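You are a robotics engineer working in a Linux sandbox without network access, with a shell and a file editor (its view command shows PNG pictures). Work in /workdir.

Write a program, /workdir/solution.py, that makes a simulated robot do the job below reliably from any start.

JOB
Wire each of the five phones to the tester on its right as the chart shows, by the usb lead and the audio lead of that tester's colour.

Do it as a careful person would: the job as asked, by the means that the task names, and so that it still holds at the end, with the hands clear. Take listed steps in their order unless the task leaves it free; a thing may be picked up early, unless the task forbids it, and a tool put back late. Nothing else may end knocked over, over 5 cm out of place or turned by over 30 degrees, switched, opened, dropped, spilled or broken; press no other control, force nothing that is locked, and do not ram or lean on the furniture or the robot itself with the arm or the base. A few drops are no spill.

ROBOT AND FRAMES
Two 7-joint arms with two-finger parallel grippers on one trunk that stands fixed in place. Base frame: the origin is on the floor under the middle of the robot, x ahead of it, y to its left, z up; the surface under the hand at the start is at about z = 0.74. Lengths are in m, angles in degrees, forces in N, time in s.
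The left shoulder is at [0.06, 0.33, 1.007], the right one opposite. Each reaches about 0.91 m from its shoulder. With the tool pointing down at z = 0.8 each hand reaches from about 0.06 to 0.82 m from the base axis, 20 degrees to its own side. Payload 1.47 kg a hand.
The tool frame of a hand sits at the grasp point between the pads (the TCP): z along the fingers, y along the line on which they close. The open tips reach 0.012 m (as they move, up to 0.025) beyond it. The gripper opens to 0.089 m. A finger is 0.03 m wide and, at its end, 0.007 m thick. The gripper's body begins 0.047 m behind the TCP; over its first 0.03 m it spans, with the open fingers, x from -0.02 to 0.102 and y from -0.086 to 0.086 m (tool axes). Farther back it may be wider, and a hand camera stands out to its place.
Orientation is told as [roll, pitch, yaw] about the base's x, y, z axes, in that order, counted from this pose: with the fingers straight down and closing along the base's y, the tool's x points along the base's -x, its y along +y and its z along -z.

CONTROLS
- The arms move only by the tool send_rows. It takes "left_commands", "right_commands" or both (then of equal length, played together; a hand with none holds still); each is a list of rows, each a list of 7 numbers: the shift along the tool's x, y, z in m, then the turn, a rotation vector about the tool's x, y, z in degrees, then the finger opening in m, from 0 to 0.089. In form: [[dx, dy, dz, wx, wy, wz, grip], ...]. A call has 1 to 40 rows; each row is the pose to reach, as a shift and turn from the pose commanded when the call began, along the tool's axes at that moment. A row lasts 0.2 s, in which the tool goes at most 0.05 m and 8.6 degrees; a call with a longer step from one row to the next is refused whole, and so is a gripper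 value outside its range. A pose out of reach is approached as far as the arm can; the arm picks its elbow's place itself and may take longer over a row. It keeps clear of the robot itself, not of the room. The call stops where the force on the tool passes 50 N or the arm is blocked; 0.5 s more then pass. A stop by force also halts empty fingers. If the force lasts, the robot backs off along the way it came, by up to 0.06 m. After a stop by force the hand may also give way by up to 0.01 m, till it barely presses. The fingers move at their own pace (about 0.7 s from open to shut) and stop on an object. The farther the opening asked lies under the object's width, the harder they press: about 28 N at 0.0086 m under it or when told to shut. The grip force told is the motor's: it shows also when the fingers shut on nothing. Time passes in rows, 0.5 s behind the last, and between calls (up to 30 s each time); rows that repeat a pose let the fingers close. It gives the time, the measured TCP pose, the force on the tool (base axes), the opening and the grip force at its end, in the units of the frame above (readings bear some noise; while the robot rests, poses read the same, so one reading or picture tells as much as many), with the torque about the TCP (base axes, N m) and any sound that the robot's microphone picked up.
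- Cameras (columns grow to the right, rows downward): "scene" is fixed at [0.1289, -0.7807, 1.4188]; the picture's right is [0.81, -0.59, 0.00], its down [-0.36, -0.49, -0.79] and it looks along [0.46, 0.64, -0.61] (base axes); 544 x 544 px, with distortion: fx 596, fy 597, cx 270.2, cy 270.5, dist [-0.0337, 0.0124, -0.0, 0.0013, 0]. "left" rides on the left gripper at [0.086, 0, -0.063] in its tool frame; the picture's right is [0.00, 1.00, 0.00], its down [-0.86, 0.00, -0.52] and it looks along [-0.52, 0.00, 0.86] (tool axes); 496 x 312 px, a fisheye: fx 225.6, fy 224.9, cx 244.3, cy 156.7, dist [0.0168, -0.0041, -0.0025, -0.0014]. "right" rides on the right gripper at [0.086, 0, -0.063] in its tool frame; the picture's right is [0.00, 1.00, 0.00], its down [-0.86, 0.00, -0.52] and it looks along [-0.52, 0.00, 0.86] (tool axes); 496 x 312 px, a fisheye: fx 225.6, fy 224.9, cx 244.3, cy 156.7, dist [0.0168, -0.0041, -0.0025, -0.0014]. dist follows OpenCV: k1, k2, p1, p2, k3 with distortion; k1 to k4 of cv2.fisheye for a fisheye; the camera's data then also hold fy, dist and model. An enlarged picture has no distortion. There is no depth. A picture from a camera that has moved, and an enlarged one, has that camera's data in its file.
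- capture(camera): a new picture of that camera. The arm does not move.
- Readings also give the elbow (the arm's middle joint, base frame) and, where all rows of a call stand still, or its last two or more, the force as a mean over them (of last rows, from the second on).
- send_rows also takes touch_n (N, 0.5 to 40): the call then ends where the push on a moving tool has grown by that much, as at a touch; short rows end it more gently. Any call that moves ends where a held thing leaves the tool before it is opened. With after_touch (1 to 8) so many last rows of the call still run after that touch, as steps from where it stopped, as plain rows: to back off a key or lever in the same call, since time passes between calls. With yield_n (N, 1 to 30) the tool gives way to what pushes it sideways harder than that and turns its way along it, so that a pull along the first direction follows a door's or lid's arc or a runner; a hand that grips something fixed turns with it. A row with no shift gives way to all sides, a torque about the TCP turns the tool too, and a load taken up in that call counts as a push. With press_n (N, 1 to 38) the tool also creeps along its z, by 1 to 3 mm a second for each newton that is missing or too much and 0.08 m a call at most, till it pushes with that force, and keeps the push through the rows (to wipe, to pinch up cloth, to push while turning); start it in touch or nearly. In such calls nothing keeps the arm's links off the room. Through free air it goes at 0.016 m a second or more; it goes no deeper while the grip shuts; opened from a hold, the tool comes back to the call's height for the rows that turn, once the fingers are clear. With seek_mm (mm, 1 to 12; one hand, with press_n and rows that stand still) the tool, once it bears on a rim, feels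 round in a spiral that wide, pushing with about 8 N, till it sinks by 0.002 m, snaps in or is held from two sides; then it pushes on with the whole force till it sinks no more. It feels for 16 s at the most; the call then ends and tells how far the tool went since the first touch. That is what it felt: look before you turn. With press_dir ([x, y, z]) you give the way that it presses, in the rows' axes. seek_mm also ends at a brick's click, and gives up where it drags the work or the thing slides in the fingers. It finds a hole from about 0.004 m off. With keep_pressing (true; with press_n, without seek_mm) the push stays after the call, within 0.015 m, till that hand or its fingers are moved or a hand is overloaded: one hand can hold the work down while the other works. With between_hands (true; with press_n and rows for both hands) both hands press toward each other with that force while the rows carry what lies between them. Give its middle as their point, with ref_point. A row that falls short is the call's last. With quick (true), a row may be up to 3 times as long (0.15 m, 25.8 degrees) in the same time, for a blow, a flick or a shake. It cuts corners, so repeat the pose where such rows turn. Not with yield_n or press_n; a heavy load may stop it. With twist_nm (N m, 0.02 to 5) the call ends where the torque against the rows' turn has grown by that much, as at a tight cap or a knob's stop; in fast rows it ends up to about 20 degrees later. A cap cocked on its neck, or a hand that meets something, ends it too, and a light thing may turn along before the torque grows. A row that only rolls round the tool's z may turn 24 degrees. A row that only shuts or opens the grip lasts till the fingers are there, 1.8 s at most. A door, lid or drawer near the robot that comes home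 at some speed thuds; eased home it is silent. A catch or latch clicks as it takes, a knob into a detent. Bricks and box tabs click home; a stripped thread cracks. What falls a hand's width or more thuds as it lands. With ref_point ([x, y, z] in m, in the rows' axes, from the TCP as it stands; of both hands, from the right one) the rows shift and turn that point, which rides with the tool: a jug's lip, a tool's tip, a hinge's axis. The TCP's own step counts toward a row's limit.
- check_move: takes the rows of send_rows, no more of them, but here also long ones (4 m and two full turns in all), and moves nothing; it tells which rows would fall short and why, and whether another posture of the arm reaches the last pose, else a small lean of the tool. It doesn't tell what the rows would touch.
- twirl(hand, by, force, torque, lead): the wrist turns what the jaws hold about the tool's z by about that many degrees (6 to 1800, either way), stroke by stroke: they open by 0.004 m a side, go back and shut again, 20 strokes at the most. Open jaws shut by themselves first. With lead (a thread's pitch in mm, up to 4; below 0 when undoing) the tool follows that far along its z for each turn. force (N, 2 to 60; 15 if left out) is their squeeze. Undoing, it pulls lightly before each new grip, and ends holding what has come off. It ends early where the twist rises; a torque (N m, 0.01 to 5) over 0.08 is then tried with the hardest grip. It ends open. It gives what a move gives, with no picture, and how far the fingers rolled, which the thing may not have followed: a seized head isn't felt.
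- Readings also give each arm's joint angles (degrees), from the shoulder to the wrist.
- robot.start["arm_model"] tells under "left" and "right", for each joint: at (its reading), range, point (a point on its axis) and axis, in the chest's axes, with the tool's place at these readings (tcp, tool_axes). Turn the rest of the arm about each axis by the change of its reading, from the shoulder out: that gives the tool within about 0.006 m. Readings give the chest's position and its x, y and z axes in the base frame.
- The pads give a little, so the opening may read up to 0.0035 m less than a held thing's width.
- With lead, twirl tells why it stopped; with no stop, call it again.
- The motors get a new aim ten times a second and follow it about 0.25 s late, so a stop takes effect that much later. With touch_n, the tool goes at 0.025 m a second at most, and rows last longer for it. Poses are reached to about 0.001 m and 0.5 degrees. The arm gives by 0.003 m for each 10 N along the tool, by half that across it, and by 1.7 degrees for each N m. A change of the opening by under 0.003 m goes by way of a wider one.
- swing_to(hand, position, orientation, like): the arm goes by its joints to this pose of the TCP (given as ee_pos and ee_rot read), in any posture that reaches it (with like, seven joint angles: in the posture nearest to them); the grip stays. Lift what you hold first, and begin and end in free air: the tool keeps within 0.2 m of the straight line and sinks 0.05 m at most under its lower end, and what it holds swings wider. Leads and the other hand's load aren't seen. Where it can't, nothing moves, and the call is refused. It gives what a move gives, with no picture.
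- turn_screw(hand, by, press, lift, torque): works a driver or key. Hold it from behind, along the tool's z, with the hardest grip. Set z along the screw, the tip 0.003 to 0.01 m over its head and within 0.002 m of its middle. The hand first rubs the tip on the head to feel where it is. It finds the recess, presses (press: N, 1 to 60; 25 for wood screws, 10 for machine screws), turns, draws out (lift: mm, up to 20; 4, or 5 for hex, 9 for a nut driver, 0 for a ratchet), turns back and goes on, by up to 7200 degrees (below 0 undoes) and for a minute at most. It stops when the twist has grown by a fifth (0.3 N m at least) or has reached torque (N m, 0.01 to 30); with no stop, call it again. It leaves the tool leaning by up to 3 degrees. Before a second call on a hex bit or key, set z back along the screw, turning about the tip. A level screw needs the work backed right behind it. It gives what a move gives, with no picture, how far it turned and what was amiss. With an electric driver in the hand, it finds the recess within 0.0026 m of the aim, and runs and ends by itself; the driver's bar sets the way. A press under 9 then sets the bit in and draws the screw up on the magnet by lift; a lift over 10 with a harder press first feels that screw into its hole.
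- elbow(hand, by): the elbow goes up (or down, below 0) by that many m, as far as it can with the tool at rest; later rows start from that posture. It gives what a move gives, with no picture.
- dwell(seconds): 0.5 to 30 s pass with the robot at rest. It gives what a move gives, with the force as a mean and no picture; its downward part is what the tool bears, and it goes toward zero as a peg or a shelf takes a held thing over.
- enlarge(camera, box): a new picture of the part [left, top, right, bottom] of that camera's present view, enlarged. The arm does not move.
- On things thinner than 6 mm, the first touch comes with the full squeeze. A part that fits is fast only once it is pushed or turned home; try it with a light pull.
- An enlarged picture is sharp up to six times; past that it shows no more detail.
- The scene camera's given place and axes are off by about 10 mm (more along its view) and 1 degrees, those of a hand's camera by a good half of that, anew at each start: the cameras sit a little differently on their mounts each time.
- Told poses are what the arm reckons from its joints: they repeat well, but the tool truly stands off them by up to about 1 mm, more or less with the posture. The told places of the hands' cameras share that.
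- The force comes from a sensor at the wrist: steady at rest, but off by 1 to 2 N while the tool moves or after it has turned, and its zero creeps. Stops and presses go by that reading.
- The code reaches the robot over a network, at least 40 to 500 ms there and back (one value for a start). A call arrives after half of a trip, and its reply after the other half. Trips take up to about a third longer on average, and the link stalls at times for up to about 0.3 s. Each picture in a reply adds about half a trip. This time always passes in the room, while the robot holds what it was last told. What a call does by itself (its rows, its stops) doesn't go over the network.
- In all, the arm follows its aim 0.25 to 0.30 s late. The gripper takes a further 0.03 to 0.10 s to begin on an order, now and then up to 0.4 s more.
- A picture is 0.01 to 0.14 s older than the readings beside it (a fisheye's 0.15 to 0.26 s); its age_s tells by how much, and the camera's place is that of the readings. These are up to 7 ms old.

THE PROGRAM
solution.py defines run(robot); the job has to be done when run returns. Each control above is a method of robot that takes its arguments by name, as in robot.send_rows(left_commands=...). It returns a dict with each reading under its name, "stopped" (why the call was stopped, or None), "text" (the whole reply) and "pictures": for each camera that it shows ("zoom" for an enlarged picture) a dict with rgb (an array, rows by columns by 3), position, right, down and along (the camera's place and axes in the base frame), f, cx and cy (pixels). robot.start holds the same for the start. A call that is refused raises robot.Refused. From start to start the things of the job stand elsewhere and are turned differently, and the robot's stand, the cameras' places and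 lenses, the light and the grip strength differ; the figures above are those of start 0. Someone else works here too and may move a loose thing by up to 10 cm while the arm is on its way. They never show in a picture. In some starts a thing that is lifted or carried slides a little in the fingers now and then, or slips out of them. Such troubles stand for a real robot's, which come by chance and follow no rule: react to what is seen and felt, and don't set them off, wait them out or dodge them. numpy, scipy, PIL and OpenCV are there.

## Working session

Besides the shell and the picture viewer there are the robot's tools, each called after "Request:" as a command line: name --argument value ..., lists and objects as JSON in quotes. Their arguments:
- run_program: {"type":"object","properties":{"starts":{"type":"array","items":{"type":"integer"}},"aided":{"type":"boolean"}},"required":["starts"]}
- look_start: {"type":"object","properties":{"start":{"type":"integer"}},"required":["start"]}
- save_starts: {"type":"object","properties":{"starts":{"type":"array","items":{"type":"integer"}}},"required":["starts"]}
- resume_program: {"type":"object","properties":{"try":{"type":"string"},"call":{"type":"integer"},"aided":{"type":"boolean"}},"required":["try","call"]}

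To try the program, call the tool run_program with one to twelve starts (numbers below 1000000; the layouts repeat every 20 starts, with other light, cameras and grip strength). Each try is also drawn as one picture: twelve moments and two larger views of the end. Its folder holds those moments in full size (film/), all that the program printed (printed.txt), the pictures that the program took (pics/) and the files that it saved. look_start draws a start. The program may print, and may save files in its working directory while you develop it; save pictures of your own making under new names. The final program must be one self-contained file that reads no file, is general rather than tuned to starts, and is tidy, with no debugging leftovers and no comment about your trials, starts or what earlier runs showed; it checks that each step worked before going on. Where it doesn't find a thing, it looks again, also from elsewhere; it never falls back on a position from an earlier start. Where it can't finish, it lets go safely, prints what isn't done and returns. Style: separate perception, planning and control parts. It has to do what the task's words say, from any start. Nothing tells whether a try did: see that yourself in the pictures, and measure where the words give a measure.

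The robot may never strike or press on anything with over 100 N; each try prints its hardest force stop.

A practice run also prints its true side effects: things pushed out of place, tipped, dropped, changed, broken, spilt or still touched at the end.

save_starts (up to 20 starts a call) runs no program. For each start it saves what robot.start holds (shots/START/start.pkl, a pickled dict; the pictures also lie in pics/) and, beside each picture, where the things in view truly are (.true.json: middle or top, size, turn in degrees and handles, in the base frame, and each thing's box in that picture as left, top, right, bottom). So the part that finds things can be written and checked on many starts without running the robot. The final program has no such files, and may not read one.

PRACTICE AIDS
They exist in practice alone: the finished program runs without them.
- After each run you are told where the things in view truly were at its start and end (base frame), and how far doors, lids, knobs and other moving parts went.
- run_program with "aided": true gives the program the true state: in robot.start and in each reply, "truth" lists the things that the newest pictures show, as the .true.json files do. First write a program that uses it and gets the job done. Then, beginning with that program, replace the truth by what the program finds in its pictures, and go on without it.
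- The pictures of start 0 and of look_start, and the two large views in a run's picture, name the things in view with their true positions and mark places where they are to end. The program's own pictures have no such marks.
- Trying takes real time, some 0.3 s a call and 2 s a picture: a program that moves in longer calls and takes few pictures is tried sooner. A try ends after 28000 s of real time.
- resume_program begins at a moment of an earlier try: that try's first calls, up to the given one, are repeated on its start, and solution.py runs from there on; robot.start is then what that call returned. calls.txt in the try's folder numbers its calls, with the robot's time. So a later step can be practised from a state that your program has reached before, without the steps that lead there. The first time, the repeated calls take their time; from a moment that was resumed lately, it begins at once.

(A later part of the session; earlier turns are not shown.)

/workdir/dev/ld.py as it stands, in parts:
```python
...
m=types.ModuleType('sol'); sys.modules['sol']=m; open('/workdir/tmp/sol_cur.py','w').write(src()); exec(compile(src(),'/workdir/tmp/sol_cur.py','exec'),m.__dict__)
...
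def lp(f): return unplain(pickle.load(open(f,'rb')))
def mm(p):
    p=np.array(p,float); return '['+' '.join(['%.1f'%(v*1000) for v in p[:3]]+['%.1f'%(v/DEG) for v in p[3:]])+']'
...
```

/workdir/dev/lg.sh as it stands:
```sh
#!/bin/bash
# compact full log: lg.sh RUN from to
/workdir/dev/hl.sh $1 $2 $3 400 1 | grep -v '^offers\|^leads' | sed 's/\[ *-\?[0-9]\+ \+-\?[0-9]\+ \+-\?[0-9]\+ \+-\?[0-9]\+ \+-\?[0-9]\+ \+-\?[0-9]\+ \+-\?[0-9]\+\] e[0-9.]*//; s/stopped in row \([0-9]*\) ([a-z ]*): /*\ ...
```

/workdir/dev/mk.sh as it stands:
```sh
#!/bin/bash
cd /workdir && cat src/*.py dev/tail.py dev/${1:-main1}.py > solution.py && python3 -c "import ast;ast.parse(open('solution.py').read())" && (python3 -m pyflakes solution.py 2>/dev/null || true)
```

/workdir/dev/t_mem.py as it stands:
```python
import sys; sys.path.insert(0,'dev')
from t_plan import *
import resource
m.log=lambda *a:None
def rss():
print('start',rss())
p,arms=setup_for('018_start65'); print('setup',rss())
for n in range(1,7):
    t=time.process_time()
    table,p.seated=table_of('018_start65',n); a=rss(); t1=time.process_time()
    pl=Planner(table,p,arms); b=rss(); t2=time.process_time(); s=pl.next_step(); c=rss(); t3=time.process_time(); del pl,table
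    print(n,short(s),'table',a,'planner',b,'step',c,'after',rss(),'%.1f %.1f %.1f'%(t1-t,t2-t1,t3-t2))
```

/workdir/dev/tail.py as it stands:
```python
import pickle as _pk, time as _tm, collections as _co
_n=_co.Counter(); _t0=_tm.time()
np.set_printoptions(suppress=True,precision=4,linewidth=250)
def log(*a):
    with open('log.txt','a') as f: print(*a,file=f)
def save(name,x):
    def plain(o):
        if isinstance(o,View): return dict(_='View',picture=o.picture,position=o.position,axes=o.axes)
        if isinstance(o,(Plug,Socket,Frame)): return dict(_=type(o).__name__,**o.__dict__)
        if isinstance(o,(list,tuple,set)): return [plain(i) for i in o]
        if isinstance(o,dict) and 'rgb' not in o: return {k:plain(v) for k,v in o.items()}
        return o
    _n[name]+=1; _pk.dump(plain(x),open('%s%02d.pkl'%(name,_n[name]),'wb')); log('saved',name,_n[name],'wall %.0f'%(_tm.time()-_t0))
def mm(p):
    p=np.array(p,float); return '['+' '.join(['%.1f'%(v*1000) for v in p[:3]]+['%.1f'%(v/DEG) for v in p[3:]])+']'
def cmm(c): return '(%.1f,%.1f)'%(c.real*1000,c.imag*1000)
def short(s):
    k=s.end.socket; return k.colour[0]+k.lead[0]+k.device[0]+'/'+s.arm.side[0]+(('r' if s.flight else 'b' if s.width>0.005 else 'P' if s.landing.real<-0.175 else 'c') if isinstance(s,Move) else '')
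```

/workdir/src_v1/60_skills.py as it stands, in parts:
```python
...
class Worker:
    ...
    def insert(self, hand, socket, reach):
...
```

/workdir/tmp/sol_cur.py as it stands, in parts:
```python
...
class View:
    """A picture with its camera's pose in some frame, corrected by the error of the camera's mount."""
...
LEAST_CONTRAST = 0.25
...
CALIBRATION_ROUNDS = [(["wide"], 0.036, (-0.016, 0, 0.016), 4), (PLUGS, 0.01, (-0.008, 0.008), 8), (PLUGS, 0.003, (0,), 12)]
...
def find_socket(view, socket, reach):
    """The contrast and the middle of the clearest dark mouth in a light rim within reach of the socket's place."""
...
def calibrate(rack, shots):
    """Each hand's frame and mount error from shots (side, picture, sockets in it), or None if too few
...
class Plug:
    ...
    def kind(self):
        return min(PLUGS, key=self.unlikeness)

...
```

```bash
cd /workdir && grep -h '^cal ' runs/029_start126/log.txt | cut -c1-400; dev/lg.sh 029_start126 18 19 | cut -c1-150 | head -48; grep -h "^held" runs/029_start126/log.txt | sed 's/.*mouth//' | tr '\n' ' '; sed -n '/^def find_socket/,$p' src/20_rack.py
```

```text
cal [(array([ 0.6009, -0.0416,  0.7399]), np.float64(-0.03), array([-0.0025, -0.0037,  0.0025, -0.0043, -0.0054,  0.0095])), (array([ 0.6   , -0.041 ,  0.7394]), np.float64(-0.03), array([ 0.0043,  0.0029, -0.0014,  0.0021, -0.0044, -0.0088]))]
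[s18]
    r 695.8 9 [-64.2 -246.1 75.0 0.0 0.0 -26.1] err [-0.6 1.2 0.1 0.1 0.4 0.2] F [-1.  -0.9  1. ] w 60.0    
close18 close bat/r was (-58.1,-249.1) -26 [('(-57.2,-250.0)', -26, '23.0x9.3 m0.13')]
grasp open 24.3 0.003 [-26.   0.] PART 0
    r 698.1 5 [-62.1 -245.4 50.0 0.0 0.0 -26.3] err [0.4 -0.6 -0.3 0.1 -0.2 0.0] F [-1.  -1.1  0.8] w 0.0    
    r 700.4 8 [-62.1 -245.4 10.1 0.0 0.0 -26.3] err [0.4 -0.2 -0.3 0.1 -0.3 0.0] F [0.  0.  0.2] w 0.0    
    r 701.4 1 [-65.9 -244.0 10.1 0.0 0.0 -26.3] err [0.6 -0.5 -0.2 0.1 -0.3 0.0] F [ 0.  -0.2  0. ] w 0.0    
    r 702.9 2 [-65.9 -244.0 10.1 0.0 0.0 -26.3] err [0.6 -0.4 -0.1 0.1 -0.3 0.0] F [ 0.2  0.2 -0.1] w 24.0    
    r 704.4 4 [-65.9 -244.0 3.0 0.0 0.0 -26.3] err [0.2 -1.0 0.4 0.1 -0.3 0.0] F [0.2 0.3 0.1] w 24.0    
    r 705.8 2 [-65.9 -244.0 3.0 0.0 0.0 -26.3] err [0.2 -1.3 0.4 0.1 -0.3 0.0] F [-0.1  0.3 -0.1] w 9.6    
    r 706.7 1 [-65.9 -244.0 7.0 0.0 0.0 -26.3] err [0.0 -1.2 -0.2 0.1 -0.3 0.0] F [ 0.   0.  -0.3] w 9.6    
    r 707.8 2 [-62.1 -245.4 7.0 0.0 0.0 -26.3] err [-0.1 -0.9 -0.3 0.1 -0.3 0.0] F [-0.5  0.1  0.2] w 9.6    
    r 711.7 11 [-67.2 -216.4 35.4 0.0 0.0 0.0] err [-0.1 -0.8 -0.1 -0.4 -0.3 -0.3] F [ 0.8  0.5 -1.1] w 9.6    
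fit (2.5,-0.5) yaw -1.5 23.5x9.3 m0.23
held09 held reach [21.2 0.0 0.4] plug [1.8 0.4 0.6] droop -1.5 mouth [0.0 -0.4 1.6]
    r 716.8 20 [-16.0 -217.3 34.8 0.0 0.0 0.0] err [-5.7 0.0 0.1 -0.1 0.8 0.1] F [-13.8  -2.7   5.1] w 9.6    
push False [1.3 0.0 0.1 -0.1 0.8 0.1]
    r 717.7 1 [-23.2 -217.3 34.9 -0.1 0.8 0.1] err [1.4 -0.1 -0.0 0.1 -0.1 0.0] F [ 2.2  0.3 -0.6] w 9.6    
    r 719.0 3 [-25.2 -217.3 34.8 0.0 0.0 0.0] err [0.1 0.0 -0.0 0.1 0.2 0.1] F [0.  0.1 0.2] w 12.8    
    r 720.3 2 [-25.2 -217.3 34.8 0.0 0.0 0.0] err [-0.0 0.1 -0.2 0.1 0.2 0.1] F [0.  0.2 0.1] w 9.6    
    r 722.2 5 [-16.0 -217.3 34.8 0.0 0.0 0.0] err [-8.2 -0.0 -1.2 0.0 0.9 0.2] F [0.6 0.2 0.1] w 9.6  *5 touch
push False [-1.2 -0.0 -1.2 0.0 0.9 0.2]
    r 723.1 1 [-25.7 -217.3 33.6 0.0 0.9 0.2] err [1.4 -0.0 0.1 0.2 -0.9 0.0] F [ 3.8 -0.1 -0.2] w 9.6    
    r 724.5 3 [-27.7 -217.3 34.8 0.0 0.0 0.0] err [0.5 0.8 1.6 0.3 -0.5 0.1] F [-0.1 -0.4  0.1] w 12.8    
    r 725.8 2 [-27.7 -217.3 34.8 0.0 0.0 0.0] err [0.3 0.3 1.2 0.3 -0.5 0.1] F [ 0.  -0.5  0. ] w 9.6    
    r 728.0 6 [-16.0 -217.3 34.8 0.0 0.0 0.0] err [-7.0 -0.0 -0.6 0.2 -0.1 0.2] F [0.7 0.2 0. ] w 9.6  *6 touch
push False [-0.0 -0.0 -0.6 0.2 -0.1 0.2]
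    r 729.7 1 [-23.0 -217.3 34.2 0.2 -0.1 0.2] err [0.2 0.2 1.3 -0.2 -0.5 -0.3] F [ 1.   0.6 -0.1] w 9.6    
    r 732.6 7 [-67.2 -217.3 34.2 0.2 -0.1 0.2] err [0.5 0.3 1.3 -0.3 -0.7 -0.3] F [0.1 0.  0.2] w 9.6    
    r 734.7 5 [-86.0 -220.0 46.0 0.0 -0.1 0.0] err [0.4 0.5 1.1 -0.1 -0.7 -0.1] F [-0.1  0.  -0.2] w 9.6    
SETBACK bat/r the plug did not go in
    r 737.5 3 [-86.0 -220.0 2.0 0.0 -0.1 0.0] err [0.7 0.2 1.9 -0.1 -0.7 -0.1] F [0.2 0.  0.2] w 9.6  *3 touch
    r 739.4 5 [-85.3 -219.8 75.0 -0.1 -0.8 -0.1] err [-0.1 -0.0 -0.0 0.0 -0.1 0.0] F [-0.1  0.   0. ] w 14.9    
[s19]
    r 749.0 9 [-75.7 -218.4 75.0 0.0 0.0 -20.3] err [-0.7 0.6 -0.5 0.1 0.2 0.2] F [-0.6 -0.5  0.8] w 60.0    
close19 close bat/r was (-69.5,-220.7) -20 [('(-68.6,-221.7)', -21, '23.0x9.3 m0.13')]
grasp open 18.5 None [-21.   0.] 
    r 751.9 8 [-74.7 -219.4 8.0 0.0 0.0 -20.6] err [0.5 0.0 0.1 0.1 0.2 0.0] F [-0.8 -0.5  0.7] w 18.0    
    r 754.0 7 [-74.7 -219.4 -4.0 0.0 0.0 -20.6] err [0.5 -0.3 4.1 0.1 0.2 0.0] F [ 0.  -0.1  0.2] w 18.0  *7 touch
    r 755.3 2 [-74.1 -219.7 0.1 0.1 0.2 -20.6] err [0.0 0.0 0.0 0.0 0.0 0.0] F [ 0.1 -0.1  0. ] w 9.6    
    r 756.4 2 [-74.1 -219.7 7.0 0.1 0.2 -20.6] err [0.0 0.0 -0.1 0.0 0.0 0.0] F [ 0.3 -0.1 -0.3] w 9.6    
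    r 759.9 9 [-63.1 -216.4 32.1 0.0 0.2 0.0] err [-0.3 0.5 -0.3 -0.1 -0.3 -0.2] F [ 0.7  0.7 -1. ] w 9.6    
fit (1.8,-0.7) yaw -2.0 23.4x9.7 m0.22
held10 held reach [17.4 0.0 3.7] plug [1.1 0.5 0.6] droop -1.5 mouth [0.0 -0.4 1.5]
    r 764.9 20 [-11.5 -217.3 31.5 0.0 0.2 0.0] err [-5.2 0.1 0.8 -0.3 0.6 0.1] F [-12.   -1.3   5. ] w 9.6   snap 
push True [1.8 0.1 0.8 -0.3 0.6 0.1]
    r 765.8 1 [-16.7 -217.2 32.3 -0.3 0.8 0.1] err [-0.0 0.0 -0.0 0.1 0.0 -0.1] F [-0.1  0.5  0.4] w 9.6    
    r 767.6 4 [-16.7 -217.2 75.0 -0.3 0.8 0.1] err [-0.8 -1.8 -1.4 0.0 0.1 -0.3] F [-2.  -1.4 -2.2] w 14.9    
 [0.0 -0.1 1.7]  [0.0 -0.1 1.7]  [0.0 -0.3 1.6]  [0.0 -0.2 1.9]  [0.0 -0.3 1.8]  [0.0 0.0 -0.1]  [0.0 -0.0 -0.0]  [0.0 -0.1 1.6]  [0.0 -0.4 1.6]  [0.0 -0.4 1.5]  [0.0 -0.3 1.4]  [0.0 -0.4 1.5]  [0.0 0.0 0.0]  [0.0 0.5 0.1]  [0.0 -0.4 -0.1]  [0.0 0.4 -0.2]  [0.0 0.2 0.2]  [0.0 -0.5 1.5]  [0.0 -0.4 2.0]  [0.0 -0.1 2.1]  [0.0 0.0 0.0]  [0.0 -0.3 0.2]  [0.0 -0.6 1.7] def find_socket(view, socket, reach):
    """The contrast and the middle of the clearest dark mouth in a light rim within reach of the socket's place."""
    if not view.shows(socket.point, margin=10):
        return 0, socket.point
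    cell = 0.15 * MM if reach < 0.008 else 0.3 * MM
    span, pad = round(reach / cell), round(0.008 / cell)
    steps = np.arange(-span - pad, span + pad + 1) * cell
    points = socket.point + np.stack(np.meshgrid(0.0, steps, steps, indexing="ij"), axis=-1)[0]
    face = view.sample(points, [view.rgb.astype(np.float32).mean(axis=2)])[0]
    face = np.log(cv2.GaussianBlur(face, (0, 0), 1) + 12)

    def along_outline(grown):
        shifts = mouth_outline(socket.kind, grown) / cell + pad * (1 + 1j)
        return np.stack([face[round(shift.real):, round(shift.imag):][:2 * span + 1, :2 * span + 1] for shift in shifts])

    rises = np.tanh((along_outline(SOCKET_RIM / 2) - along_outline(-0.6 * SOCKET_RIM)) / 0.5)
    score = cv2.GaussianBlur(rises.mean(axis=0) - 0.5 * rises.std(axis=0), (0, 0), 1)
    peak = np.unravel_index(np.argmax(score), score.shape)
    if score[peak] <= 0:
        return 0, socket.point
    weights = np.clip(score - 0.8 * score[peak], 0, None)
    labels, _ = ndimage.label(weights > 0)
    middle = np.array(ndimage.center_of_mass(weights * (labels == labels[peak])))
    return score[peak], socket.point + np.append(0, (middle - span) * cell)


def adjust(rack, sightings):
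    """Fits the rack's frame and the cameras' mount errors to sightings (side, picture, socket, pixel).
    The hands may disagree a little about where the rack is, so each gets its own frame."""
    def unpack(values):
        return {side: (Frame(rack.origin + values[:3] + own[6:], rack.yaw + values[3]), own[:6])
                for side, own in zip(SIDES, values[4:].reshape(2, 9))}

    def misfits(values):
        fitted = unpack(values)
        seen = [(View(picture, *fitted[side]).project(socket.point) - pixel) / (0.003 * picture["f"])
                for side, picture, socket, pixel in sightings]
        return np.concatenate([*seen, values / doubts])

    doubts = np.array([0.03, 0.03, 2 * MM, 0.05] + 2 * ([5 * MM, 5 * MM, 10 * MM] + [0.5 * DEG] * 3 + [0.7 * MM] * 3))
    return unpack(least_squares(misfits, np.zeros(len(doubts)), x_scale=doubts, loss="soft_l1", f_scale=1.5).x)


def calibrate(rack, shots):
    """Each hand's frame and mount error from shots (side, picture, sockets in it), or None if too few
    sockets are seen. The wide sockets, which are like nothing else, are sought first and farthest,
    and also as they would look from a camera that sits nearer or farther off."""
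    fitted = {side: (rack, np.zeros(6)) for side in SIDES}
    for kinds, reach, depths, least in CALIBRATION_ROUNDS:
        sightings = []
        for side, picture, sockets in shots:
            frame, mount_error = fitted[side]
            for socket in (socket for socket in sockets if socket.kind in kinds):
                views = [View(picture, frame, mount_error + [0, 0, depth, 0, 0, 0]) for depth in depths]
                contrast, point, view = max(((*find_socket(view, socket, reach), view) for view in views), key=lambda find: find[0])
                if contrast > LEAST_CONTRAST:
                    sightings.append((side, picture, socket, view.project(point)))
        log('sightings', [sum(sighting[0] == side for sighting in sightings) for side in SIDES])  #DBG
        if any(sum(sighting[0] == side for sighting in sightings) < least for side in SIDES):
            return None
        fitted = adjust(rack, sightings)
    return fitted
```

```bash
cd /workdir && cat > dev/t_calres.py <<'E'
import sys; sys.path.insert(0,'dev')
from ld import *
m.log=lambda *x:print(*x)
run=sys.argv[1]
rack,shots,f=lp(sorted(glob.glob(f'runs/{run}/cal*.pkl'))[-1])
print(CALIBRATION_ROUNDS, LEAST_CONTRAST)
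f=calibrate(rack,shots); print([(mm(x[0].origin),mm(x[1][:3]),np.degrees(x[1][3:]).round(2)) for x in f.values()])
for side,pic,socks in shots:
    if side==sys.argv[2]:
        print(side,[ (s.kind[0],round(c,2),mm((p-s.point)[1:])) for s in socks for c,p in [find_socket(View(pic,*f[side]),s,0.003)]])
E
python3 dev/t_calres.py 029_start126 right; grep -h "^held" runs/02[89]_*/log.txt | grep -v False | sed 's/.*mouth \[0.0 //; s/\]//' | awk '{printf "%.0f\n",$2*2}' | sort -n | uniq -c | tr '\n' ';'
```

```text
[(['wide'], 0.036, (-0.016, 0, 0.016), 4), ({'small': PlugShape(width=0.0122, length=0.0225, pin_length=0.007, mouth=(0.00475, 0.00185), held_length=0.0242, seated_length=0.0225), 'wide': PlugShape(width=0.0158, length=0.026, pin_length=0.009, mouth=(0.00655, 0.00285), held_length=0.0285, seated_length=0.026), 'audio': PlugShape(width=0.0095, length=0.0225, pin_length=0.014, mouth=(0.0023, 0.0023), held_length=0.0231, seated_length=0.0211)}, 0.01, (-0.008, 0.008), 8), ({'small': PlugShape(width=0.0122, length=0.0225, pin_length=0.007, mouth=(0.00475, 0.00185), held_length=0.0242, seated_length=0.0225), 'wide': PlugShape(width=0.0158, length=0.026, pin_length=0.009, mouth=(0.00655, 0.00285), held_length=0.0285, seated_length=0.026), 'audio': PlugShape(width=0.0095, length=0.0225, pin_length=0.014, mouth=(0.0023, 0.0023), held_length=0.0231, seated_length=0.0211)}, 0.003, (0,), 12)] 0.25
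sightings [8, 8]
sightings [29, 30]
sightings [30, 31]
[('[600.9 -41.6 739.9]', '[-2.5 -3.7 2.5]', array([-0.25, -0.31,  0.54])), ('[600.0 -41.0 739.4]', '[4.3 2.9 -1.4]', array([ 0.12, -0.25, -0.5 ]))]
right [('s', np.float32(0.77), '[0.0 0.3]'), ('w', np.float32(0.73), '[-0.1 0.1]'), ('a', np.float32(0.79), '[-0.1 0.4]'), ('a', np.float32(0.65), '[-0.0 0.0]')]
right [('s', np.float32(0.75), '[0.2 0.3]'), ('w', np.float32(0.78), '[0.1 0.1]'), ('a', np.float32(0.79), '[0.1 0.4]'), ('a', np.float32(0.68), '[0.2 0.0]')]
right [('s', np.float32(0.74), '[-0.3 -0.5]'), ('w', np.float32(0.45), '[-0.5 -0.7]'), ('a', np.float32(0.8), '[-0.4 -0.5]'), ('a', np.float32(0.32), '[-0.5 -0.8]')]
right [('s', np.float32(0.78), '[0.0 -0.2]'), ('w', np.float32(0.78), '[-0.1 -0.4]'), ('a', np.float32(0.05), '[-1.7 0.1]'), ('a', np.float32(0.55), '[-0.2 -0.5]')]
right [('s', np.float32(0.75), '[0.1 0.7]'), ('w', np.float32(0.8), '[0.0 0.5]'), ('a', np.float32(0.82), '[-0.1 0.8]'), ('a', np.float32(0.58), '[0.2 0.4]')]
right [('s', np.float32(0.76), '[-0.4 -0.4]'), ('w', np.float32(0.77), '[-0.5 -0.5]'), ('a', np.float32(0.83), '[-0.5 -0.3]'), ('a', np.float32(0.67), '[-0.6 -0.6]')]
right [('s', np.float32(0.56), '[0.4 0.4]'), ('w', np.float32(0.76), '[0.5 0.1]'), ('a', np.float32(0.59), '[0.1 0.4]'), ('a', np.float32(0.67), '[0.6 -0.1]')]
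right [('s', np.float32(0.75), '[-0.1 0.1]'), ('w', np.float32(0.8), '[-0.2 -0.1]'), ('a', np.float32(0.79), '[-0.2 0.2]'), ('a', np.float32(0.65), '[-0.2 -0.2]')]
     44 -1;    186 -0;    162 0;     72 1;     10 3;      4 4;
```

```bash
cd /workdir && python3 dev/t_mem.py 2>&1 | tail -3; dev/mk.sh && rm -rf src_v9 && cp -r src src_v9 && df -h /workdir | tail -1 && du -sh runs
```

```text
4 pup/r table (251, 260) planner (251, 260) step (256, 260) after (172, 260) 0.8 1.6 6.1
5 pap/rr table (237, 260) planner (237, 260) step (256, 260) after (153, 260) 0.7 1.5 4.7
6 pap/rr table (251, 260) planner (251, 260) step (256, 260) after (153, 260) 0.8 1.2 3.7
/dev/vda        252G   22G   60G  27% /
20G	runs
```

Request:
run_program --starts '[140,141,146,147,149,150,151,152,153,154,156,157]'

```text
start 140: the program ran to its end; ended at 1601 s after 662 calls; force stops 0; side effects: none; picture: runs/030_start140/film.png
truly, at the start (base frame, m): red charging lead middle [0.37, 0.101, 0.743]; red small usb plug middle [0.468, 0.123, 0.744], turned -90.0 degrees; red wide usb plug middle [0.468, 0.081, 0.744], turned -90.0 degrees; red audio lead middle [0.34, 0.16, 0.742]; red audio plug middle [0.433, 0.205, 0.744], turned -76.0 degrees; red audio plug middle [0.443, 0.164, 0.744], turned -76.0 degrees; yellow charging lead middle [0.398, 0.369, 0.742]; yellow small usb plug middle [0.495, 0.345, 0.744], turned -116.0 degrees; yellow wide usb plug middle [0.477, 0.307, 0.744], turned -116.0 degrees; yellow audio lead middle [0.387, 0.027, 0.742]; yellow audio plug middle [0.489, 0.011, 0.744], turned -110.0 degrees; yellow audio plug middle [0.474, -0.029, 0.744], turned -109.0 degrees; green charging lead middle [0.405, -0.165, 0.742]; green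 small usb plug middle [0.504, -0.15, 0.744], turned -93.0 degrees; green wide usb plug middle [0.501, -0.192, 0.744], turned -93.0 degrees; green audio lead middle [0.44, 0.123, 0.742]
truly, at the end (base frame, m): red charging lead middle [0.497, 0.266, 0.76]; red small usb plug middle [0.589, 0.306, 0.776], turned -90.0 degrees; red wide usb plug middle [0.589, 0.247, 0.777], turned -90.0 degrees; red audio lead middle [0.496, 0.272, 0.759]; red audio plug middle [0.593, 0.332, 0.776], turned -90.0 degrees; red audio plug middle [0.593, 0.215, 0.776], turned -90.0 degrees; yellow charging lead middle [0.501, 0.133, 0.762]; yellow small usb plug middle [0.589, 0.148, 0.776], turned -90.0 degrees; yellow wide usb plug middle [0.588, 0.091, 0.777], turned -97.0 degrees; yellow audio lead middle [0.497, 0.126, 0.759]; yellow audio plug middle [0.593, 0.174, 0.776], turned -90.0 degrees; yellow audio plug middle [0.593, 0.057, 0.776], turned -90.0 degrees; green charging lead middle [0.495, -0.041, 0.757]; green small usb plug middle [0.589, -0.011, 0.776], turned -86.0 degrees; green wide usb plug middle [0.589, -0.069, 0.776], turned -90.0 degrees; green audio lead middle [0.496, -0.042, 0.761]
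All plugs are seated.
wall 2336 cpu 238 moves 17 seeks 0 setbacks 2

start 141: the program ran to its end; ended at 1867 s after 789 calls; force stops 0; side effects: none; picture: runs/030_start141/film.png
truly, at the start (base frame, m): red charging lead middle [0.445, 0.115, 0.742]; red small usb plug middle [0.53, 0.173, 0.744], turned -66.0 degrees; red wide usb plug middle [0.54, 0.134, 0.745], turned -64.0 degrees; red audio lead middle [0.499, 0.301, 0.742]; red audio plug middle [0.598, 0.27, 0.744], turned -119.0 degrees; red audio plug middle [0.577, 0.233, 0.744], turned -119.0 degrees; yellow charging lead middle [0.397, 0.339, 0.742]; yellow small usb plug middle [0.495, 0.353, 0.744], turned -94.0 degrees; yellow wide usb plug middle [0.493, 0.311, 0.745], turned -94.0 degrees; yellow audio lead middle [0.493, -0.007, 0.742]; yellow audio plug middle [0.59, 0.027, 0.744], turned -82.0 degrees; yellow audio plug middle [0.595, -0.014, 0.744], turned -82.0 degrees; green charging lead middle [0.479, -0.193, 0.742]; green small usb plug middle [0.568, -0.148, 0.744], turned -75.0 degrees; green wide usb plug middle [0.579, -0.188, 0.744], turned -75.0 degrees; green audio lead middle [0.513, 0.087, 0.743]
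truly, at the end (base frame, m): red charging lead middle [0.543, 0.274, 0.76]; red small usb plug middle [0.639, 0.306, 0.776], turned -90.0 degrees; red wide usb plug middle [0.639, 0.247, 0.776], turned -90.0 degrees; red audio lead middle [0.547, 0.271, 0.758]; red audio plug middle [0.643, 0.332, 0.776], turned -90.0 degrees; red audio plug middle [0.643, 0.215, 0.776], turned -90.0 degrees; yellow charging lead middle [0.551, 0.091, 0.762]; yellow small usb plug middle [0.639, 0.148, 0.776], turned -90.0 degrees; yellow wide usb plug middle [0.639, 0.089, 0.776], turned -90.0 degrees; yellow audio lead middle [0.547, 0.115, 0.758]; yellow audio plug middle [0.643, 0.174, 0.776], turned -90.0 degrees; yellow audio plug middle [0.643, 0.057, 0.776], turned -90.0 degrees; green charging lead middle [0.544, -0.04, 0.759]; green small usb plug middle [0.639, -0.009, 0.776], turned -90.0 degrees; green wide usb plug middle [0.639, -0.069, 0.776], turned -90.0 degrees; green audio lead middle [0.547, -0.053, 0.761]
All plugs are seated.
wall 2751 cpu 226 moves 23 seeks 1 setbacks 4

start 146: the program ran to its end; ended at 1924 s after 875 calls; force stops 1, the hardest at 58 N; side effects: none; picture: runs/030_start146/film.png
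truly, at the start (base frame, m): red charging lead middle [0.383, 0.128, 0.742]; red small usb plug middle [0.46, 0.192, 0.744], turned -62.0 degrees; red wide usb plug middle [0.479, 0.155, 0.744], turned -62.0 degrees; red audio lead middle [0.446, 0.279, 0.742]; red audio plug middle [0.549, 0.284, 0.744], turned -99.0 degrees; red audio plug middle [0.542, 0.243, 0.744], turned -99.0 degrees; yellow charging lead middle [0.366, 0.352, 0.742]; yellow small usb plug middle [0.463, 0.327, 0.744], turned -116.0 degrees; yellow wide usb plug middle [0.443, 0.29, 0.745], turned -116.0 degrees; yellow audio lead middle [0.439, -0.007, 0.742]; yellow audio plug middle [0.537, 0.026, 0.744], turned -83.0 degrees; yellow audio plug middle [0.542, -0.016, 0.744], turned -83.0 degrees; green charging lead middle [0.384, -0.184, 0.743]; green small usb plug middle [0.478, -0.154, 0.744], turned -86.0 degrees; green wide usb plug middle [0.486, -0.193, 0.744], turned -83.0 degrees; green audio lead middle [0.363, 0.01, 0.743]
truly, at the end (base frame, m): red charging lead middle [0.493, 0.275, 0.76]; red small usb plug middle [0.589, 0.306, 0.776], turned -90.0 degrees; red wide usb plug middle [0.589, 0.247, 0.776], turned -90.0 degrees; red audio lead middle [0.496, 0.273, 0.759]; red audio plug middle [0.593, 0.332, 0.776], turned -91.0 degrees; red audio plug middle [0.593, 0.215, 0.776], turned -90.0 degrees; yellow charging lead middle [0.495, 0.121, 0.756]; yellow small usb plug middle [0.589, 0.148, 0.776], turned -90.0 degrees; yellow wide usb plug middle [0.589, 0.089, 0.775], turned -90.0 degrees; yellow audio lead middle [0.496, 0.111, 0.761]; yellow audio plug middle [0.593, 0.174, 0.776], turned -90.0 degrees; yellow audio plug middle [0.593, 0.057, 0.776],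 turned -90.0 degrees; green charging lead middle [0.526, -0.011, 0.766]; green small usb plug middle [0.589, -0.01, 0.776], turned -90.0 degrees; green wide usb plug middle [0.587, -0.066, 0.776], turned -101.0 degrees; green audio lead middle [0.501, -0.022, 0.761]
All plugs are seated.
wall 2925 cpu 227 moves 17 seeks 2 setbacks 7

start 147: the program ran to its end; ended at 1930 s after 904 calls; force stops 0; side effects: none; picture: runs/030_start147/film.png
truly, at the start (base frame, m): red charging lead middle [0.498, 0.104, 0.744]; red small usb plug middle [0.593, 0.139, 0.744], turned -79.0 degrees; red wide usb plug middle [0.596, 0.1, 0.744], turned -82.0 degrees; red audio lead middle [0.417, 0.194, 0.742]; red audio plug middle [0.519, 0.198, 0.744], turned -98.0 degrees; red audio plug middle [0.516, 0.163, 0.744], turned -98.0 degrees; yellow charging lead middle [0.473, 0.23, 0.743]; yellow small usb plug middle [0.556, 0.287, 0.744], turned -68.0 degrees; yellow wide usb plug middle [0.57, 0.247, 0.744], turned -69.0 degrees; yellow audio lead middle [0.503, -0.037, 0.742]; yellow audio plug middle [0.606, -0.033, 0.744], turned -100.0 degrees; yellow audio plug middle [0.599, -0.075, 0.744], turned -100.0 degrees; green charging lead middle [0.412, -0.214, 0.742]; green small usb plug middle [0.507, -0.184, 0.744], turned -84.0 degrees; green wide usb plug middle [0.511, -0.225, 0.744], turned -84.0 degrees; green audio lead middle [0.494, 0.08, 0.744]
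truly, at the end (base frame, m): red charging lead middle [0.549, 0.247, 0.758]; red small usb plug middle [0.639, 0.256, 0.776], turned -91.0 degrees; red wide usb plug middle [0.639, 0.197, 0.776], turned -90.0 degrees; red audio lead middle [0.546, 0.223, 0.759]; red audio plug middle [0.643, 0.282, 0.776], turned -90.0 degrees; red audio plug middle [0.643, 0.165, 0.776], turned -90.0 degrees; yellow charging lead middle [0.559, 0.084, 0.757]; yellow small usb plug middle [0.639, 0.099, 0.776], turned 90.0 degrees; yellow wide usb plug middle [0.639, 0.039, 0.775], turned 89.0 degrees; yellow audio lead middle [0.576, 0.08, 0.768]; yellow audio plug middle [0.643, 0.124, 0.776], turned -91.0 degrees; yellow audio plug middle [0.643, 0.007, 0.776], turned -90.0 degrees; green charging lead middle [0.543, -0.094, 0.758]; green small usb plug middle [0.639, -0.06, 0.776], turned -88.0 degrees; green wide usb plug middle [0.639, -0.119, 0.776], turned -90.0 degrees; green audio lead middle [0.551, -0.084, 0.766]
All plugs are seated.
wall 3071 cpu 293 moves 29 seeks 1 setbacks 12

start 149: the program ran to its end; ended at 1424 s after 691 calls; force stops 0; side effects: none; picture: runs/030_start149/film.png
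truly, at the start (base frame, m): red charging lead middle [0.413, 0.153, 0.742]; red small usb plug middle [0.51, 0.174, 0.744], turned -90.0 degrees; red wide usb plug middle [0.511, 0.132, 0.744], turned -91.0 degrees; red audio lead middle [0.312, 0.147, 0.741]; red audio plug middle [0.419, 0.156, 0.744], turned -92.0 degrees; red audio plug middle [0.406, 0.117, 0.744], turned -94.0 degrees; yellow charging lead middle [0.456, 0.294, 0.742]; yellow small usb plug middle [0.546, 0.338, 0.744], turned -76.0 degrees; yellow wide usb plug middle [0.556, 0.297, 0.744], turned -76.0 degrees; yellow audio lead middle [0.408, 0.017, 0.742]; yellow audio plug middle [0.513, 0.0, 0.744], turned -109.0 degrees; yellow audio plug middle [0.493, -0.037, 0.744], turned -109.0 degrees; green charging lead middle [0.39, -0.205, 0.743]; green small usb plug middle [0.46, -0.133, 0.744], turned -55.0 degrees; green wide usb plug middle [0.483, -0.168, 0.745], turned -59.0 degrees; green audio lead middle [0.398, 0.063, 0.743]
truly, at the end (base frame, m): red charging lead middle [0.493, 0.281, 0.76]; red small usb plug middle [0.589, 0.306, 0.776], turned -90.0 degrees; red wide usb plug middle [0.589, 0.247, 0.776], turned -90.0 degrees; red audio lead middle [0.497, 0.277, 0.759]; red audio plug middle [0.593, 0.332, 0.776], turned -90.0 degrees; red audio plug middle [0.593, 0.215, 0.776], turned -90.0 degrees; yellow charging lead middle [0.494, 0.12, 0.759]; yellow small usb plug middle [0.589, 0.148, 0.776], turned -90.0 degrees; yellow wide usb plug middle [0.589, 0.089, 0.776], turned -90.0 degrees; yellow audio lead middle [0.496, 0.116, 0.761]; yellow audio plug middle [0.593, 0.174, 0.776], turned -90.0 degrees; yellow audio plug middle [0.593, 0.057, 0.776], turned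 -90.0 degrees; green charging lead middle [0.494, -0.041, 0.76]; green small usb plug middle [0.589, -0.01, 0.776], turned -90.0 degrees; green wide usb plug middle [0.589, -0.069, 0.776], turned -90.0 degrees; green audio lead middle [0.497, -0.04, 0.759]
All plugs are seated.
wall 2233 cpu 220 moves 19 seeks 0 setbacks 3

start 150: the program ran to its end; ended at 1173 s after 523 calls; force stops 0; side effects: none; picture: runs/030_start150/film.png
truly, at the start (base frame, m): red charging lead middle [0.412, 0.151, 0.742]; red small usb plug middle [0.509, 0.175, 0.744], turned -88.0 degrees; red wide usb plug middle [0.51, 0.133, 0.744], turned -88.0 degrees; red audio lead middle [0.506, 0.196, 0.742]; red audio plug middle [0.59, 0.23, 0.744], turned -59.0 degrees; red audio plug middle [0.612, 0.194, 0.744], turned -59.0 degrees; yellow charging lead middle [0.441, 0.313, 0.742]; yellow small usb plug middle [0.535, 0.346, 0.744], turned -82.0 degrees; yellow wide usb plug middle [0.54, 0.305, 0.744], turned -82.0 degrees; yellow audio lead middle [0.474, 0.015, 0.742]; yellow audio plug middle [0.577, 0.018, 0.744], turned -100.0 degrees; yellow audio plug middle [0.57, -0.023, 0.744], turned -100.0 degrees; green charging lead middle [0.492, -0.129, 0.742]; green small usb plug middle [0.59, -0.142, 0.744], turned -109.0 degrees; green wide usb plug middle [0.579, -0.182, 0.744], turned -109.0 degrees; green audio lead middle [0.48, 0.106, 0.742]
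truly, at the end (base frame, m): red charging lead middle [0.544, 0.278, 0.76]; red small usb plug middle [0.639, 0.306, 0.776], turned -90.0 degrees; red wide usb plug middle [0.639, 0.247, 0.776], turned -90.0 degrees; red audio lead middle [0.551, 0.292, 0.759]; red audio plug middle [0.643, 0.332, 0.776], turned -90.0 degrees; red audio plug middle [0.643, 0.215, 0.776], turned -90.0 degrees; yellow charging lead middle [0.543, 0.117, 0.76]; yellow small usb plug middle [0.639, 0.148, 0.776], turned -90.0 degrees; yellow wide usb plug middle [0.639, 0.089, 0.776], turned -90.0 degrees; yellow audio lead middle [0.547, 0.115, 0.758]; yellow audio plug middle [0.643, 0.174, 0.776], turned -90.0 degrees; yellow audio plug middle [0.643, 0.057, 0.776], turned -90.0 degrees; green charging lead middle [0.545, -0.044, 0.758]; green small usb plug middle [0.639, -0.009, 0.776], turned -90.0 degrees; green wide usb plug middle [0.639, -0.069, 0.776], turned -90.0 degrees; green audio lead middle [0.547, -0.045, 0.759]
All plugs are seated.
wall 1846 cpu 161 moves 9 seeks 0 setbacks 0

start 151: the program ran to its end; ended at 1194 s after 587 calls; force stops 0; side effects: none; picture: runs/030_start151/film.png
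truly, at the start (base frame, m): red charging lead middle [0.327, 0.141, 0.743]; red small usb plug middle [0.418, 0.187, 0.744], turned -72.0 degrees; red wide usb plug middle [0.424, 0.149, 0.744], turned -75.0 degrees; red audio lead middle [0.405, 0.246, 0.742]; red audio plug middle [0.498, 0.291, 0.744], turned -76.0 degrees; red audio plug middle [0.508, 0.25, 0.744], turned -76.0 degrees; yellow charging lead middle [0.312, 0.372, 0.742]; yellow small usb plug middle [0.405, 0.335, 0.744], turned -124.0 degrees; yellow wide usb plug middle [0.381, 0.301, 0.744], turned -124.0 degrees; yellow audio lead middle [0.374, 0.018, 0.742]; yellow audio plug middle [0.477, 0.006, 0.744], turned -109.0 degrees; yellow audio plug middle [0.463, -0.034, 0.744], turned -109.0 degrees; green charging lead middle [0.312, -0.15, 0.744]; green small usb plug middle [0.409, -0.146, 0.744], turned -98.0 degrees; green wide usb plug middle [0.409, -0.182, 0.745], turned -100.0 degrees; green audio lead middle [0.401, 0.141, 0.742]
truly, at the end (base frame, m): red charging lead middle [0.454, 0.242, 0.76]; red small usb plug middle [0.539, 0.306, 0.776], turned -90.0 degrees; red wide usb plug middle [0.539, 0.247, 0.776], turned -90.0 degrees; red audio lead middle [0.447, 0.274, 0.758]; red audio plug middle [0.543, 0.332, 0.776], turned -90.0 degrees; red audio plug middle [0.543, 0.215, 0.776], turned -90.0 degrees; yellow charging lead middle [0.444, 0.114, 0.757]; yellow small usb plug middle [0.539, 0.148, 0.776], turned -90.0 degrees; yellow wide usb plug middle [0.539, 0.089, 0.775], turned -90.0 degrees; yellow audio lead middle [0.447, 0.108, 0.76]; yellow audio plug middle [0.542, 0.174, 0.776], turned -89.0 degrees; yellow audio plug middle [0.543, 0.057, 0.776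], turned -90.0 degrees; green charging lead middle [0.444, -0.03, 0.759]; green small usb plug middle [0.539, -0.01, 0.776], turned -90.0 degrees; green wide usb plug middle [0.539, -0.069, 0.776], turned -90.0 degrees; green audio lead middle [0.446, -0.043, 0.761]
All plugs are seated.
wall 2303 cpu 194 moves 14 seeks 0 setbacks 5

start 152: the program ran to its end; ended at 1726 s after 882 calls; force stops 0; side effects: none; picture: runs/030_start152/film.png
truly, at the start (base frame, m): red charging lead middle [0.534, 0.235, 0.745]; red small usb plug middle [0.633, 0.234, 0.744], turned -104.0 degrees; red wide usb plug middle [0.623, 0.193, 0.744], turned -104.0 degrees; red audio lead middle [0.46, 0.241, 0.742]; red audio plug middle [0.545, 0.3, 0.744], turned -67.0 degrees; red audio plug middle [0.56, 0.264, 0.744], turned -67.0 degrees; yellow charging lead middle [0.504, 0.317, 0.743]; yellow small usb plug middle [0.574, 0.389, 0.744], turned -57.0 degrees; yellow wide usb plug middle [0.596, 0.353, 0.744], turned -58.0 degrees; yellow audio lead middle [0.554, 0.03, 0.742]; yellow audio plug middle [0.651, 0.064, 0.744], turned -83.0 degrees; yellow audio plug middle [0.657, 0.023, 0.744], turned -83.0 degrees; green charging lead middle [0.541, -0.12, 0.742]; green small usb plug middle [0.638, -0.097, 0.744], turned -88.0 degrees; green wide usb plug middle [0.64, -0.139, 0.744], turned -88.0 degrees; green audio lead middle [0.503, 0.163, 0.742]
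truly, at the end (base frame, m): red charging lead middle [0.596, 0.323, 0.768]; red small usb plug middle [0.689, 0.356, 0.776], turned -90.0 degrees; red wide usb plug middle [0.689, 0.297, 0.775], turned -90.0 degrees; red audio lead middle [0.61, 0.325, 0.764]; red audio plug middle [0.693, 0.382, 0.776], turned -90.0 degrees; red audio plug middle [0.692, 0.265, 0.776], turned -90.0 degrees; yellow charging lead middle [0.622, 0.133, 0.757]; yellow small usb plug middle [0.689, 0.198, 0.776], turned -90.0 degrees; yellow wide usb plug middle [0.689, 0.139, 0.776], turned -90.0 degrees; yellow audio lead middle [0.611, 0.141, 0.765]; yellow audio plug middle [0.693, 0.224, 0.776], turned -90.0 degrees; yellow audio plug middle [0.693, 0.107, 0.776], turned -90.0 degrees; green charging lead middle [0.593, 0.008, 0.76]; green small usb plug middle [0.689, 0.04, 0.776], turned -90.0 degrees; green wide usb plug middle [0.689, -0.018, 0.776], turned -90.0 degrees; green audio lead middle [0.596, 0.01, 0.759]
All plugs are seated.
wall 2691 cpu 241 moves 29 seeks 1 setbacks 12

start 153: the program ran to its end; ended at 1305 s after 542 calls; force stops 0; side effects: none; picture: runs/030_start153/film.png
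truly, at the start (base frame, m): red charging lead middle [0.505, 0.273, 0.742]; red small usb plug middle [0.605, 0.285, 0.744], turned -95.0 degrees; red wide usb plug middle [0.601, 0.243, 0.744], turned -95.0 degrees; red audio lead middle [0.526, 0.342, 0.742]; red audio plug middle [0.628, 0.356, 0.744], turned -94.0 degrees; red audio plug middle [0.625, 0.314, 0.744], turned -94.0 degrees; yellow charging lead middle [0.533, 0.43, 0.742]; yellow small usb plug middle [0.633, 0.434, 0.744], turned -100.0 degrees; yellow wide usb plug middle [0.625, 0.393, 0.744], turned -100.0 degrees; yellow audio lead middle [0.498, 0.106, 0.742]; yellow audio plug middle [0.601, 0.117, 0.744], turned -96.0 degrees; yellow audio plug middle [0.597, 0.075, 0.744], turned -96.0 degrees; green charging lead middle [0.536, -0.042, 0.743]; green small usb plug middle [0.638, -0.052, 0.744], turned -102.0 degrees; green wide usb plug middle [0.622, -0.087, 0.744], turned -106.0 degrees; green audio lead middle [0.477, 0.165, 0.742]
truly, at the end (base frame, m): red charging lead middle [0.594, 0.379, 0.76]; red small usb plug middle [0.689, 0.406, 0.776], turned -90.0 degrees; red wide usb plug middle [0.689, 0.347, 0.776], turned -90.0 degrees; red audio lead middle [0.597, 0.373, 0.759]; red audio plug middle [0.693, 0.432, 0.776], turned -91.0 degrees; red audio plug middle [0.693, 0.315, 0.776], turned -89.0 degrees; yellow charging lead middle [0.593, 0.217, 0.76]; yellow small usb plug middle [0.689, 0.248, 0.776], turned -90.0 degrees; yellow wide usb plug middle [0.689, 0.189, 0.776], turned -90.0 degrees; yellow audio lead middle [0.597, 0.216, 0.758]; yellow audio plug middle [0.693, 0.274, 0.776], turned -90.0 degrees; yellow audio plug middle [0.693, 0.157, 0.776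], turned -90.0 degrees; green charging lead middle [0.594, 0.061, 0.759]; green small usb plug middle [0.689, 0.09, 0.776], turned -90.0 degrees; green wide usb plug middle [0.689, 0.031, 0.776], turned -90.0 degrees; green audio lead middle [0.596, 0.057, 0.761]
All plugs are seated.
wall 1924 cpu 166 moves 11 seeks 0 setbacks 0

start 154: the program ran to its end; ended at 1419 s after 602 calls; force stops 1, the hardest at 50 N; side effects: none; picture: runs/030_start154/film.png
truly, at the start (base frame, m): red charging lead middle [0.431, 0.058, 0.742]; red small usb plug middle [0.53, 0.073, 0.744], turned -94.0 degrees; red wide usb plug middle [0.527, 0.031, 0.744], turned -94.0 degrees; red audio lead middle [0.497, 0.106, 0.742]; red audio plug middle [0.592, 0.138, 0.744], turned -75.0 degrees; red audio plug middle [0.603, 0.097, 0.744], turned -75.0 degrees; yellow charging lead middle [0.483, 0.233, 0.742]; yellow small usb plug middle [0.582, 0.247, 0.744], turned -94.0 degrees; yellow wide usb plug middle [0.579, 0.205, 0.744], turned -94.0 degrees; yellow audio lead middle [0.513, -0.121, 0.742]; yellow audio plug middle [0.611, -0.087, 0.744], turned -82.0 degrees; yellow audio plug middle [0.614, -0.128, 0.744], turned -84.0 degrees; green charging lead middle [0.515, -0.253, 0.742]; green small usb plug middle [0.614, -0.24, 0.744], turned -94.0 degrees; green wide usb plug middle [0.611, -0.281, 0.744], turned -94.0 degrees; green audio lead middle [0.521, 0.001, 0.742]
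truly, at the end (base frame, m): red charging lead middle [0.544, 0.177, 0.76]; red small usb plug middle [0.639, 0.206, 0.776], turned -90.0 degrees; red wide usb plug middle [0.639, 0.147, 0.776], turned -90.0 degrees; red audio lead middle [0.547, 0.181, 0.759]; red audio plug middle [0.643, 0.232, 0.776], turned -90.0 degrees; red audio plug middle [0.643, 0.115, 0.776], turned -90.0 degrees; yellow charging lead middle [0.543, 0.017, 0.76]; yellow small usb plug middle [0.639, 0.048, 0.776], turned -90.0 degrees; yellow wide usb plug middle [0.639, -0.01, 0.776], turned -90.0 degrees; yellow audio lead middle [0.547, 0.017, 0.759]; yellow audio plug middle [0.643, 0.074, 0.776], turned -90.0 degrees; yellow audio plug middle [0.643, -0.043, 0.776], turned -90.0 degrees; green charging lead middle [0.544, -0.137, 0.758]; green small usb plug middle [0.639, -0.109, 0.776], turned -90.0 degrees; green wide usb plug middle [0.639, -0.169, 0.776], turned -90.0 degrees; green audio lead middle [0.559, -0.171, 0.762]
All plugs are seated.
wall 2096 cpu 185 moves 14 seeks 0 setbacks 1

start 156: the program ran to its end; ended at 1455 s after 644 calls; force stops 0; side effects: none; picture: runs/030_start156/film.png
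truly, at the start (base frame, m): red charging lead middle [0.396, 0.128, 0.742]; red small usb plug middle [0.496, 0.129, 0.744], turned -102.0 degrees; red wide usb plug middle [0.487, 0.088, 0.744], turned -102.0 degrees; red audio lead middle [0.347, 0.245, 0.742]; red audio plug middle [0.443, 0.208, 0.744], turned -123.0 degrees; red audio plug middle [0.421, 0.173, 0.744], turned -123.0 degrees; yellow charging lead middle [0.371, 0.316, 0.742]; yellow small usb plug middle [0.469, 0.3, 0.744], turned -111.0 degrees; yellow wide usb plug middle [0.454, 0.261, 0.744], turned -111.0 degrees; yellow audio lead middle [0.343, -0.017, 0.743]; yellow audio plug middle [0.446, -0.032, 0.744], turned -109.0 degrees; yellow audio plug middle [0.431, -0.07, 0.744], turned -110.0 degrees; green charging lead middle [0.365, -0.196, 0.743]; green small usb plug middle [0.463, -0.204, 0.744], turned -104.0 degrees; green wide usb plug middle [0.455, -0.241, 0.744], turned -108.0 degrees; green audio lead middle [0.369, 0.018, 0.742]
truly, at the end (base frame, m): red charging lead middle [0.443, 0.227, 0.76]; red small usb plug middle [0.539, 0.256, 0.776], turned -90.0 degrees; red wide usb plug middle [0.538, 0.197, 0.776], turned -90.0 degrees; red audio lead middle [0.447, 0.224, 0.758]; red audio plug middle [0.543, 0.282, 0.776], turned -90.0 degrees; red audio plug middle [0.543, 0.165, 0.776], turned -90.0 degrees; yellow charging lead middle [0.444, 0.072, 0.758]; yellow small usb plug middle [0.539, 0.098, 0.776], turned -90.0 degrees; yellow wide usb plug middle [0.539, 0.039, 0.775], turned -90.0 degrees; yellow audio lead middle [0.447, 0.065, 0.758]; yellow audio plug middle [0.543, 0.124, 0.776], turned -90.0 degrees; yellow audio plug middle [0.543, 0.007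, 0.776], turned -90.0 degrees; green charging lead middle [0.443, -0.088, 0.76]; green small usb plug middle [0.539, -0.06, 0.776], turned -90.0 degrees; green wide usb plug middle [0.539, -0.119, 0.776], turned -90.0 degrees; green audio lead middle [0.447, -0.094, 0.756]
All plugs are seated.
wall 2192 cpu 190 moves 14 seeks 1 setbacks 1

start 157: the program ran to its end; ended at 1035 s after 530 calls; force stops 0; side effects: none; picture: runs/030_start157/film.png
truly, at the start (base frame, m): red charging lead middle [0.381, 0.209, 0.742]; red small usb plug middle [0.478, 0.183, 0.744], turned -117.0 degrees; red wide usb plug middle [0.458, 0.146, 0.744], turned -117.0 degrees; red audio lead middle [0.447, 0.216, 0.745]; red audio plug middle [0.549, 0.221, 0.744], turned -99.0 degrees; red audio plug middle [0.543, 0.18, 0.744], turned -99.0 degrees; yellow charging lead middle [0.393, 0.304, 0.742]; yellow small usb plug middle [0.484, 0.345, 0.744], turned -78.0 degrees; yellow wide usb plug middle [0.493, 0.304, 0.744], turned -78.0 degrees; yellow audio lead middle [0.416, -0.033, 0.742]; yellow audio plug middle [0.507, 0.016, 0.744], turned -74.0 degrees; yellow audio plug middle [0.519, -0.025, 0.744], turned -74.0 degrees; green charging lead middle [0.37, -0.154, 0.742]; green small usb plug middle [0.47, -0.144, 0.744], turned -96.0 degrees; green wide usb plug middle [0.465, -0.186, 0.744], turned -96.0 degrees; green audio lead middle [0.449, 0.106, 0.742]
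truly, at the end (base frame, m): red charging lead middle [0.494, 0.275, 0.76]; red small usb plug middle [0.589, 0.306, 0.776], turned -90.0 degrees; red wide usb plug middle [0.589, 0.247, 0.776], turned -90.0 degrees; red audio lead middle [0.497, 0.272, 0.761]; red audio plug middle [0.593, 0.332, 0.776], turned -90.0 degrees; red audio plug middle [0.593, 0.215, 0.776], turned -90.0 degrees; yellow charging lead middle [0.495, 0.117, 0.758]; yellow small usb plug middle [0.589, 0.148, 0.776], turned -90.0 degrees; yellow wide usb plug middle [0.589, 0.089, 0.776], turned -90.0 degrees; yellow audio lead middle [0.497, 0.112, 0.759]; yellow audio plug middle [0.593, 0.174, 0.776], turned -90.0 degrees; yellow audio plug middle [0.593, 0.057, 0.776], turned -90.0 degrees; green charging lead middle [0.493, -0.039, 0.76]; green small usb plug middle [0.589, -0.01, 0.776], turned -90.0 degrees; green wide usb plug middle [0.589, -0.069, 0.776], turned -90.0 degrees; green audio lead middle [0.498, -0.055, 0.759]
All plugs are seated.
wall 1738 cpu 154 moves 9 seeks 1 setbacks 0
```

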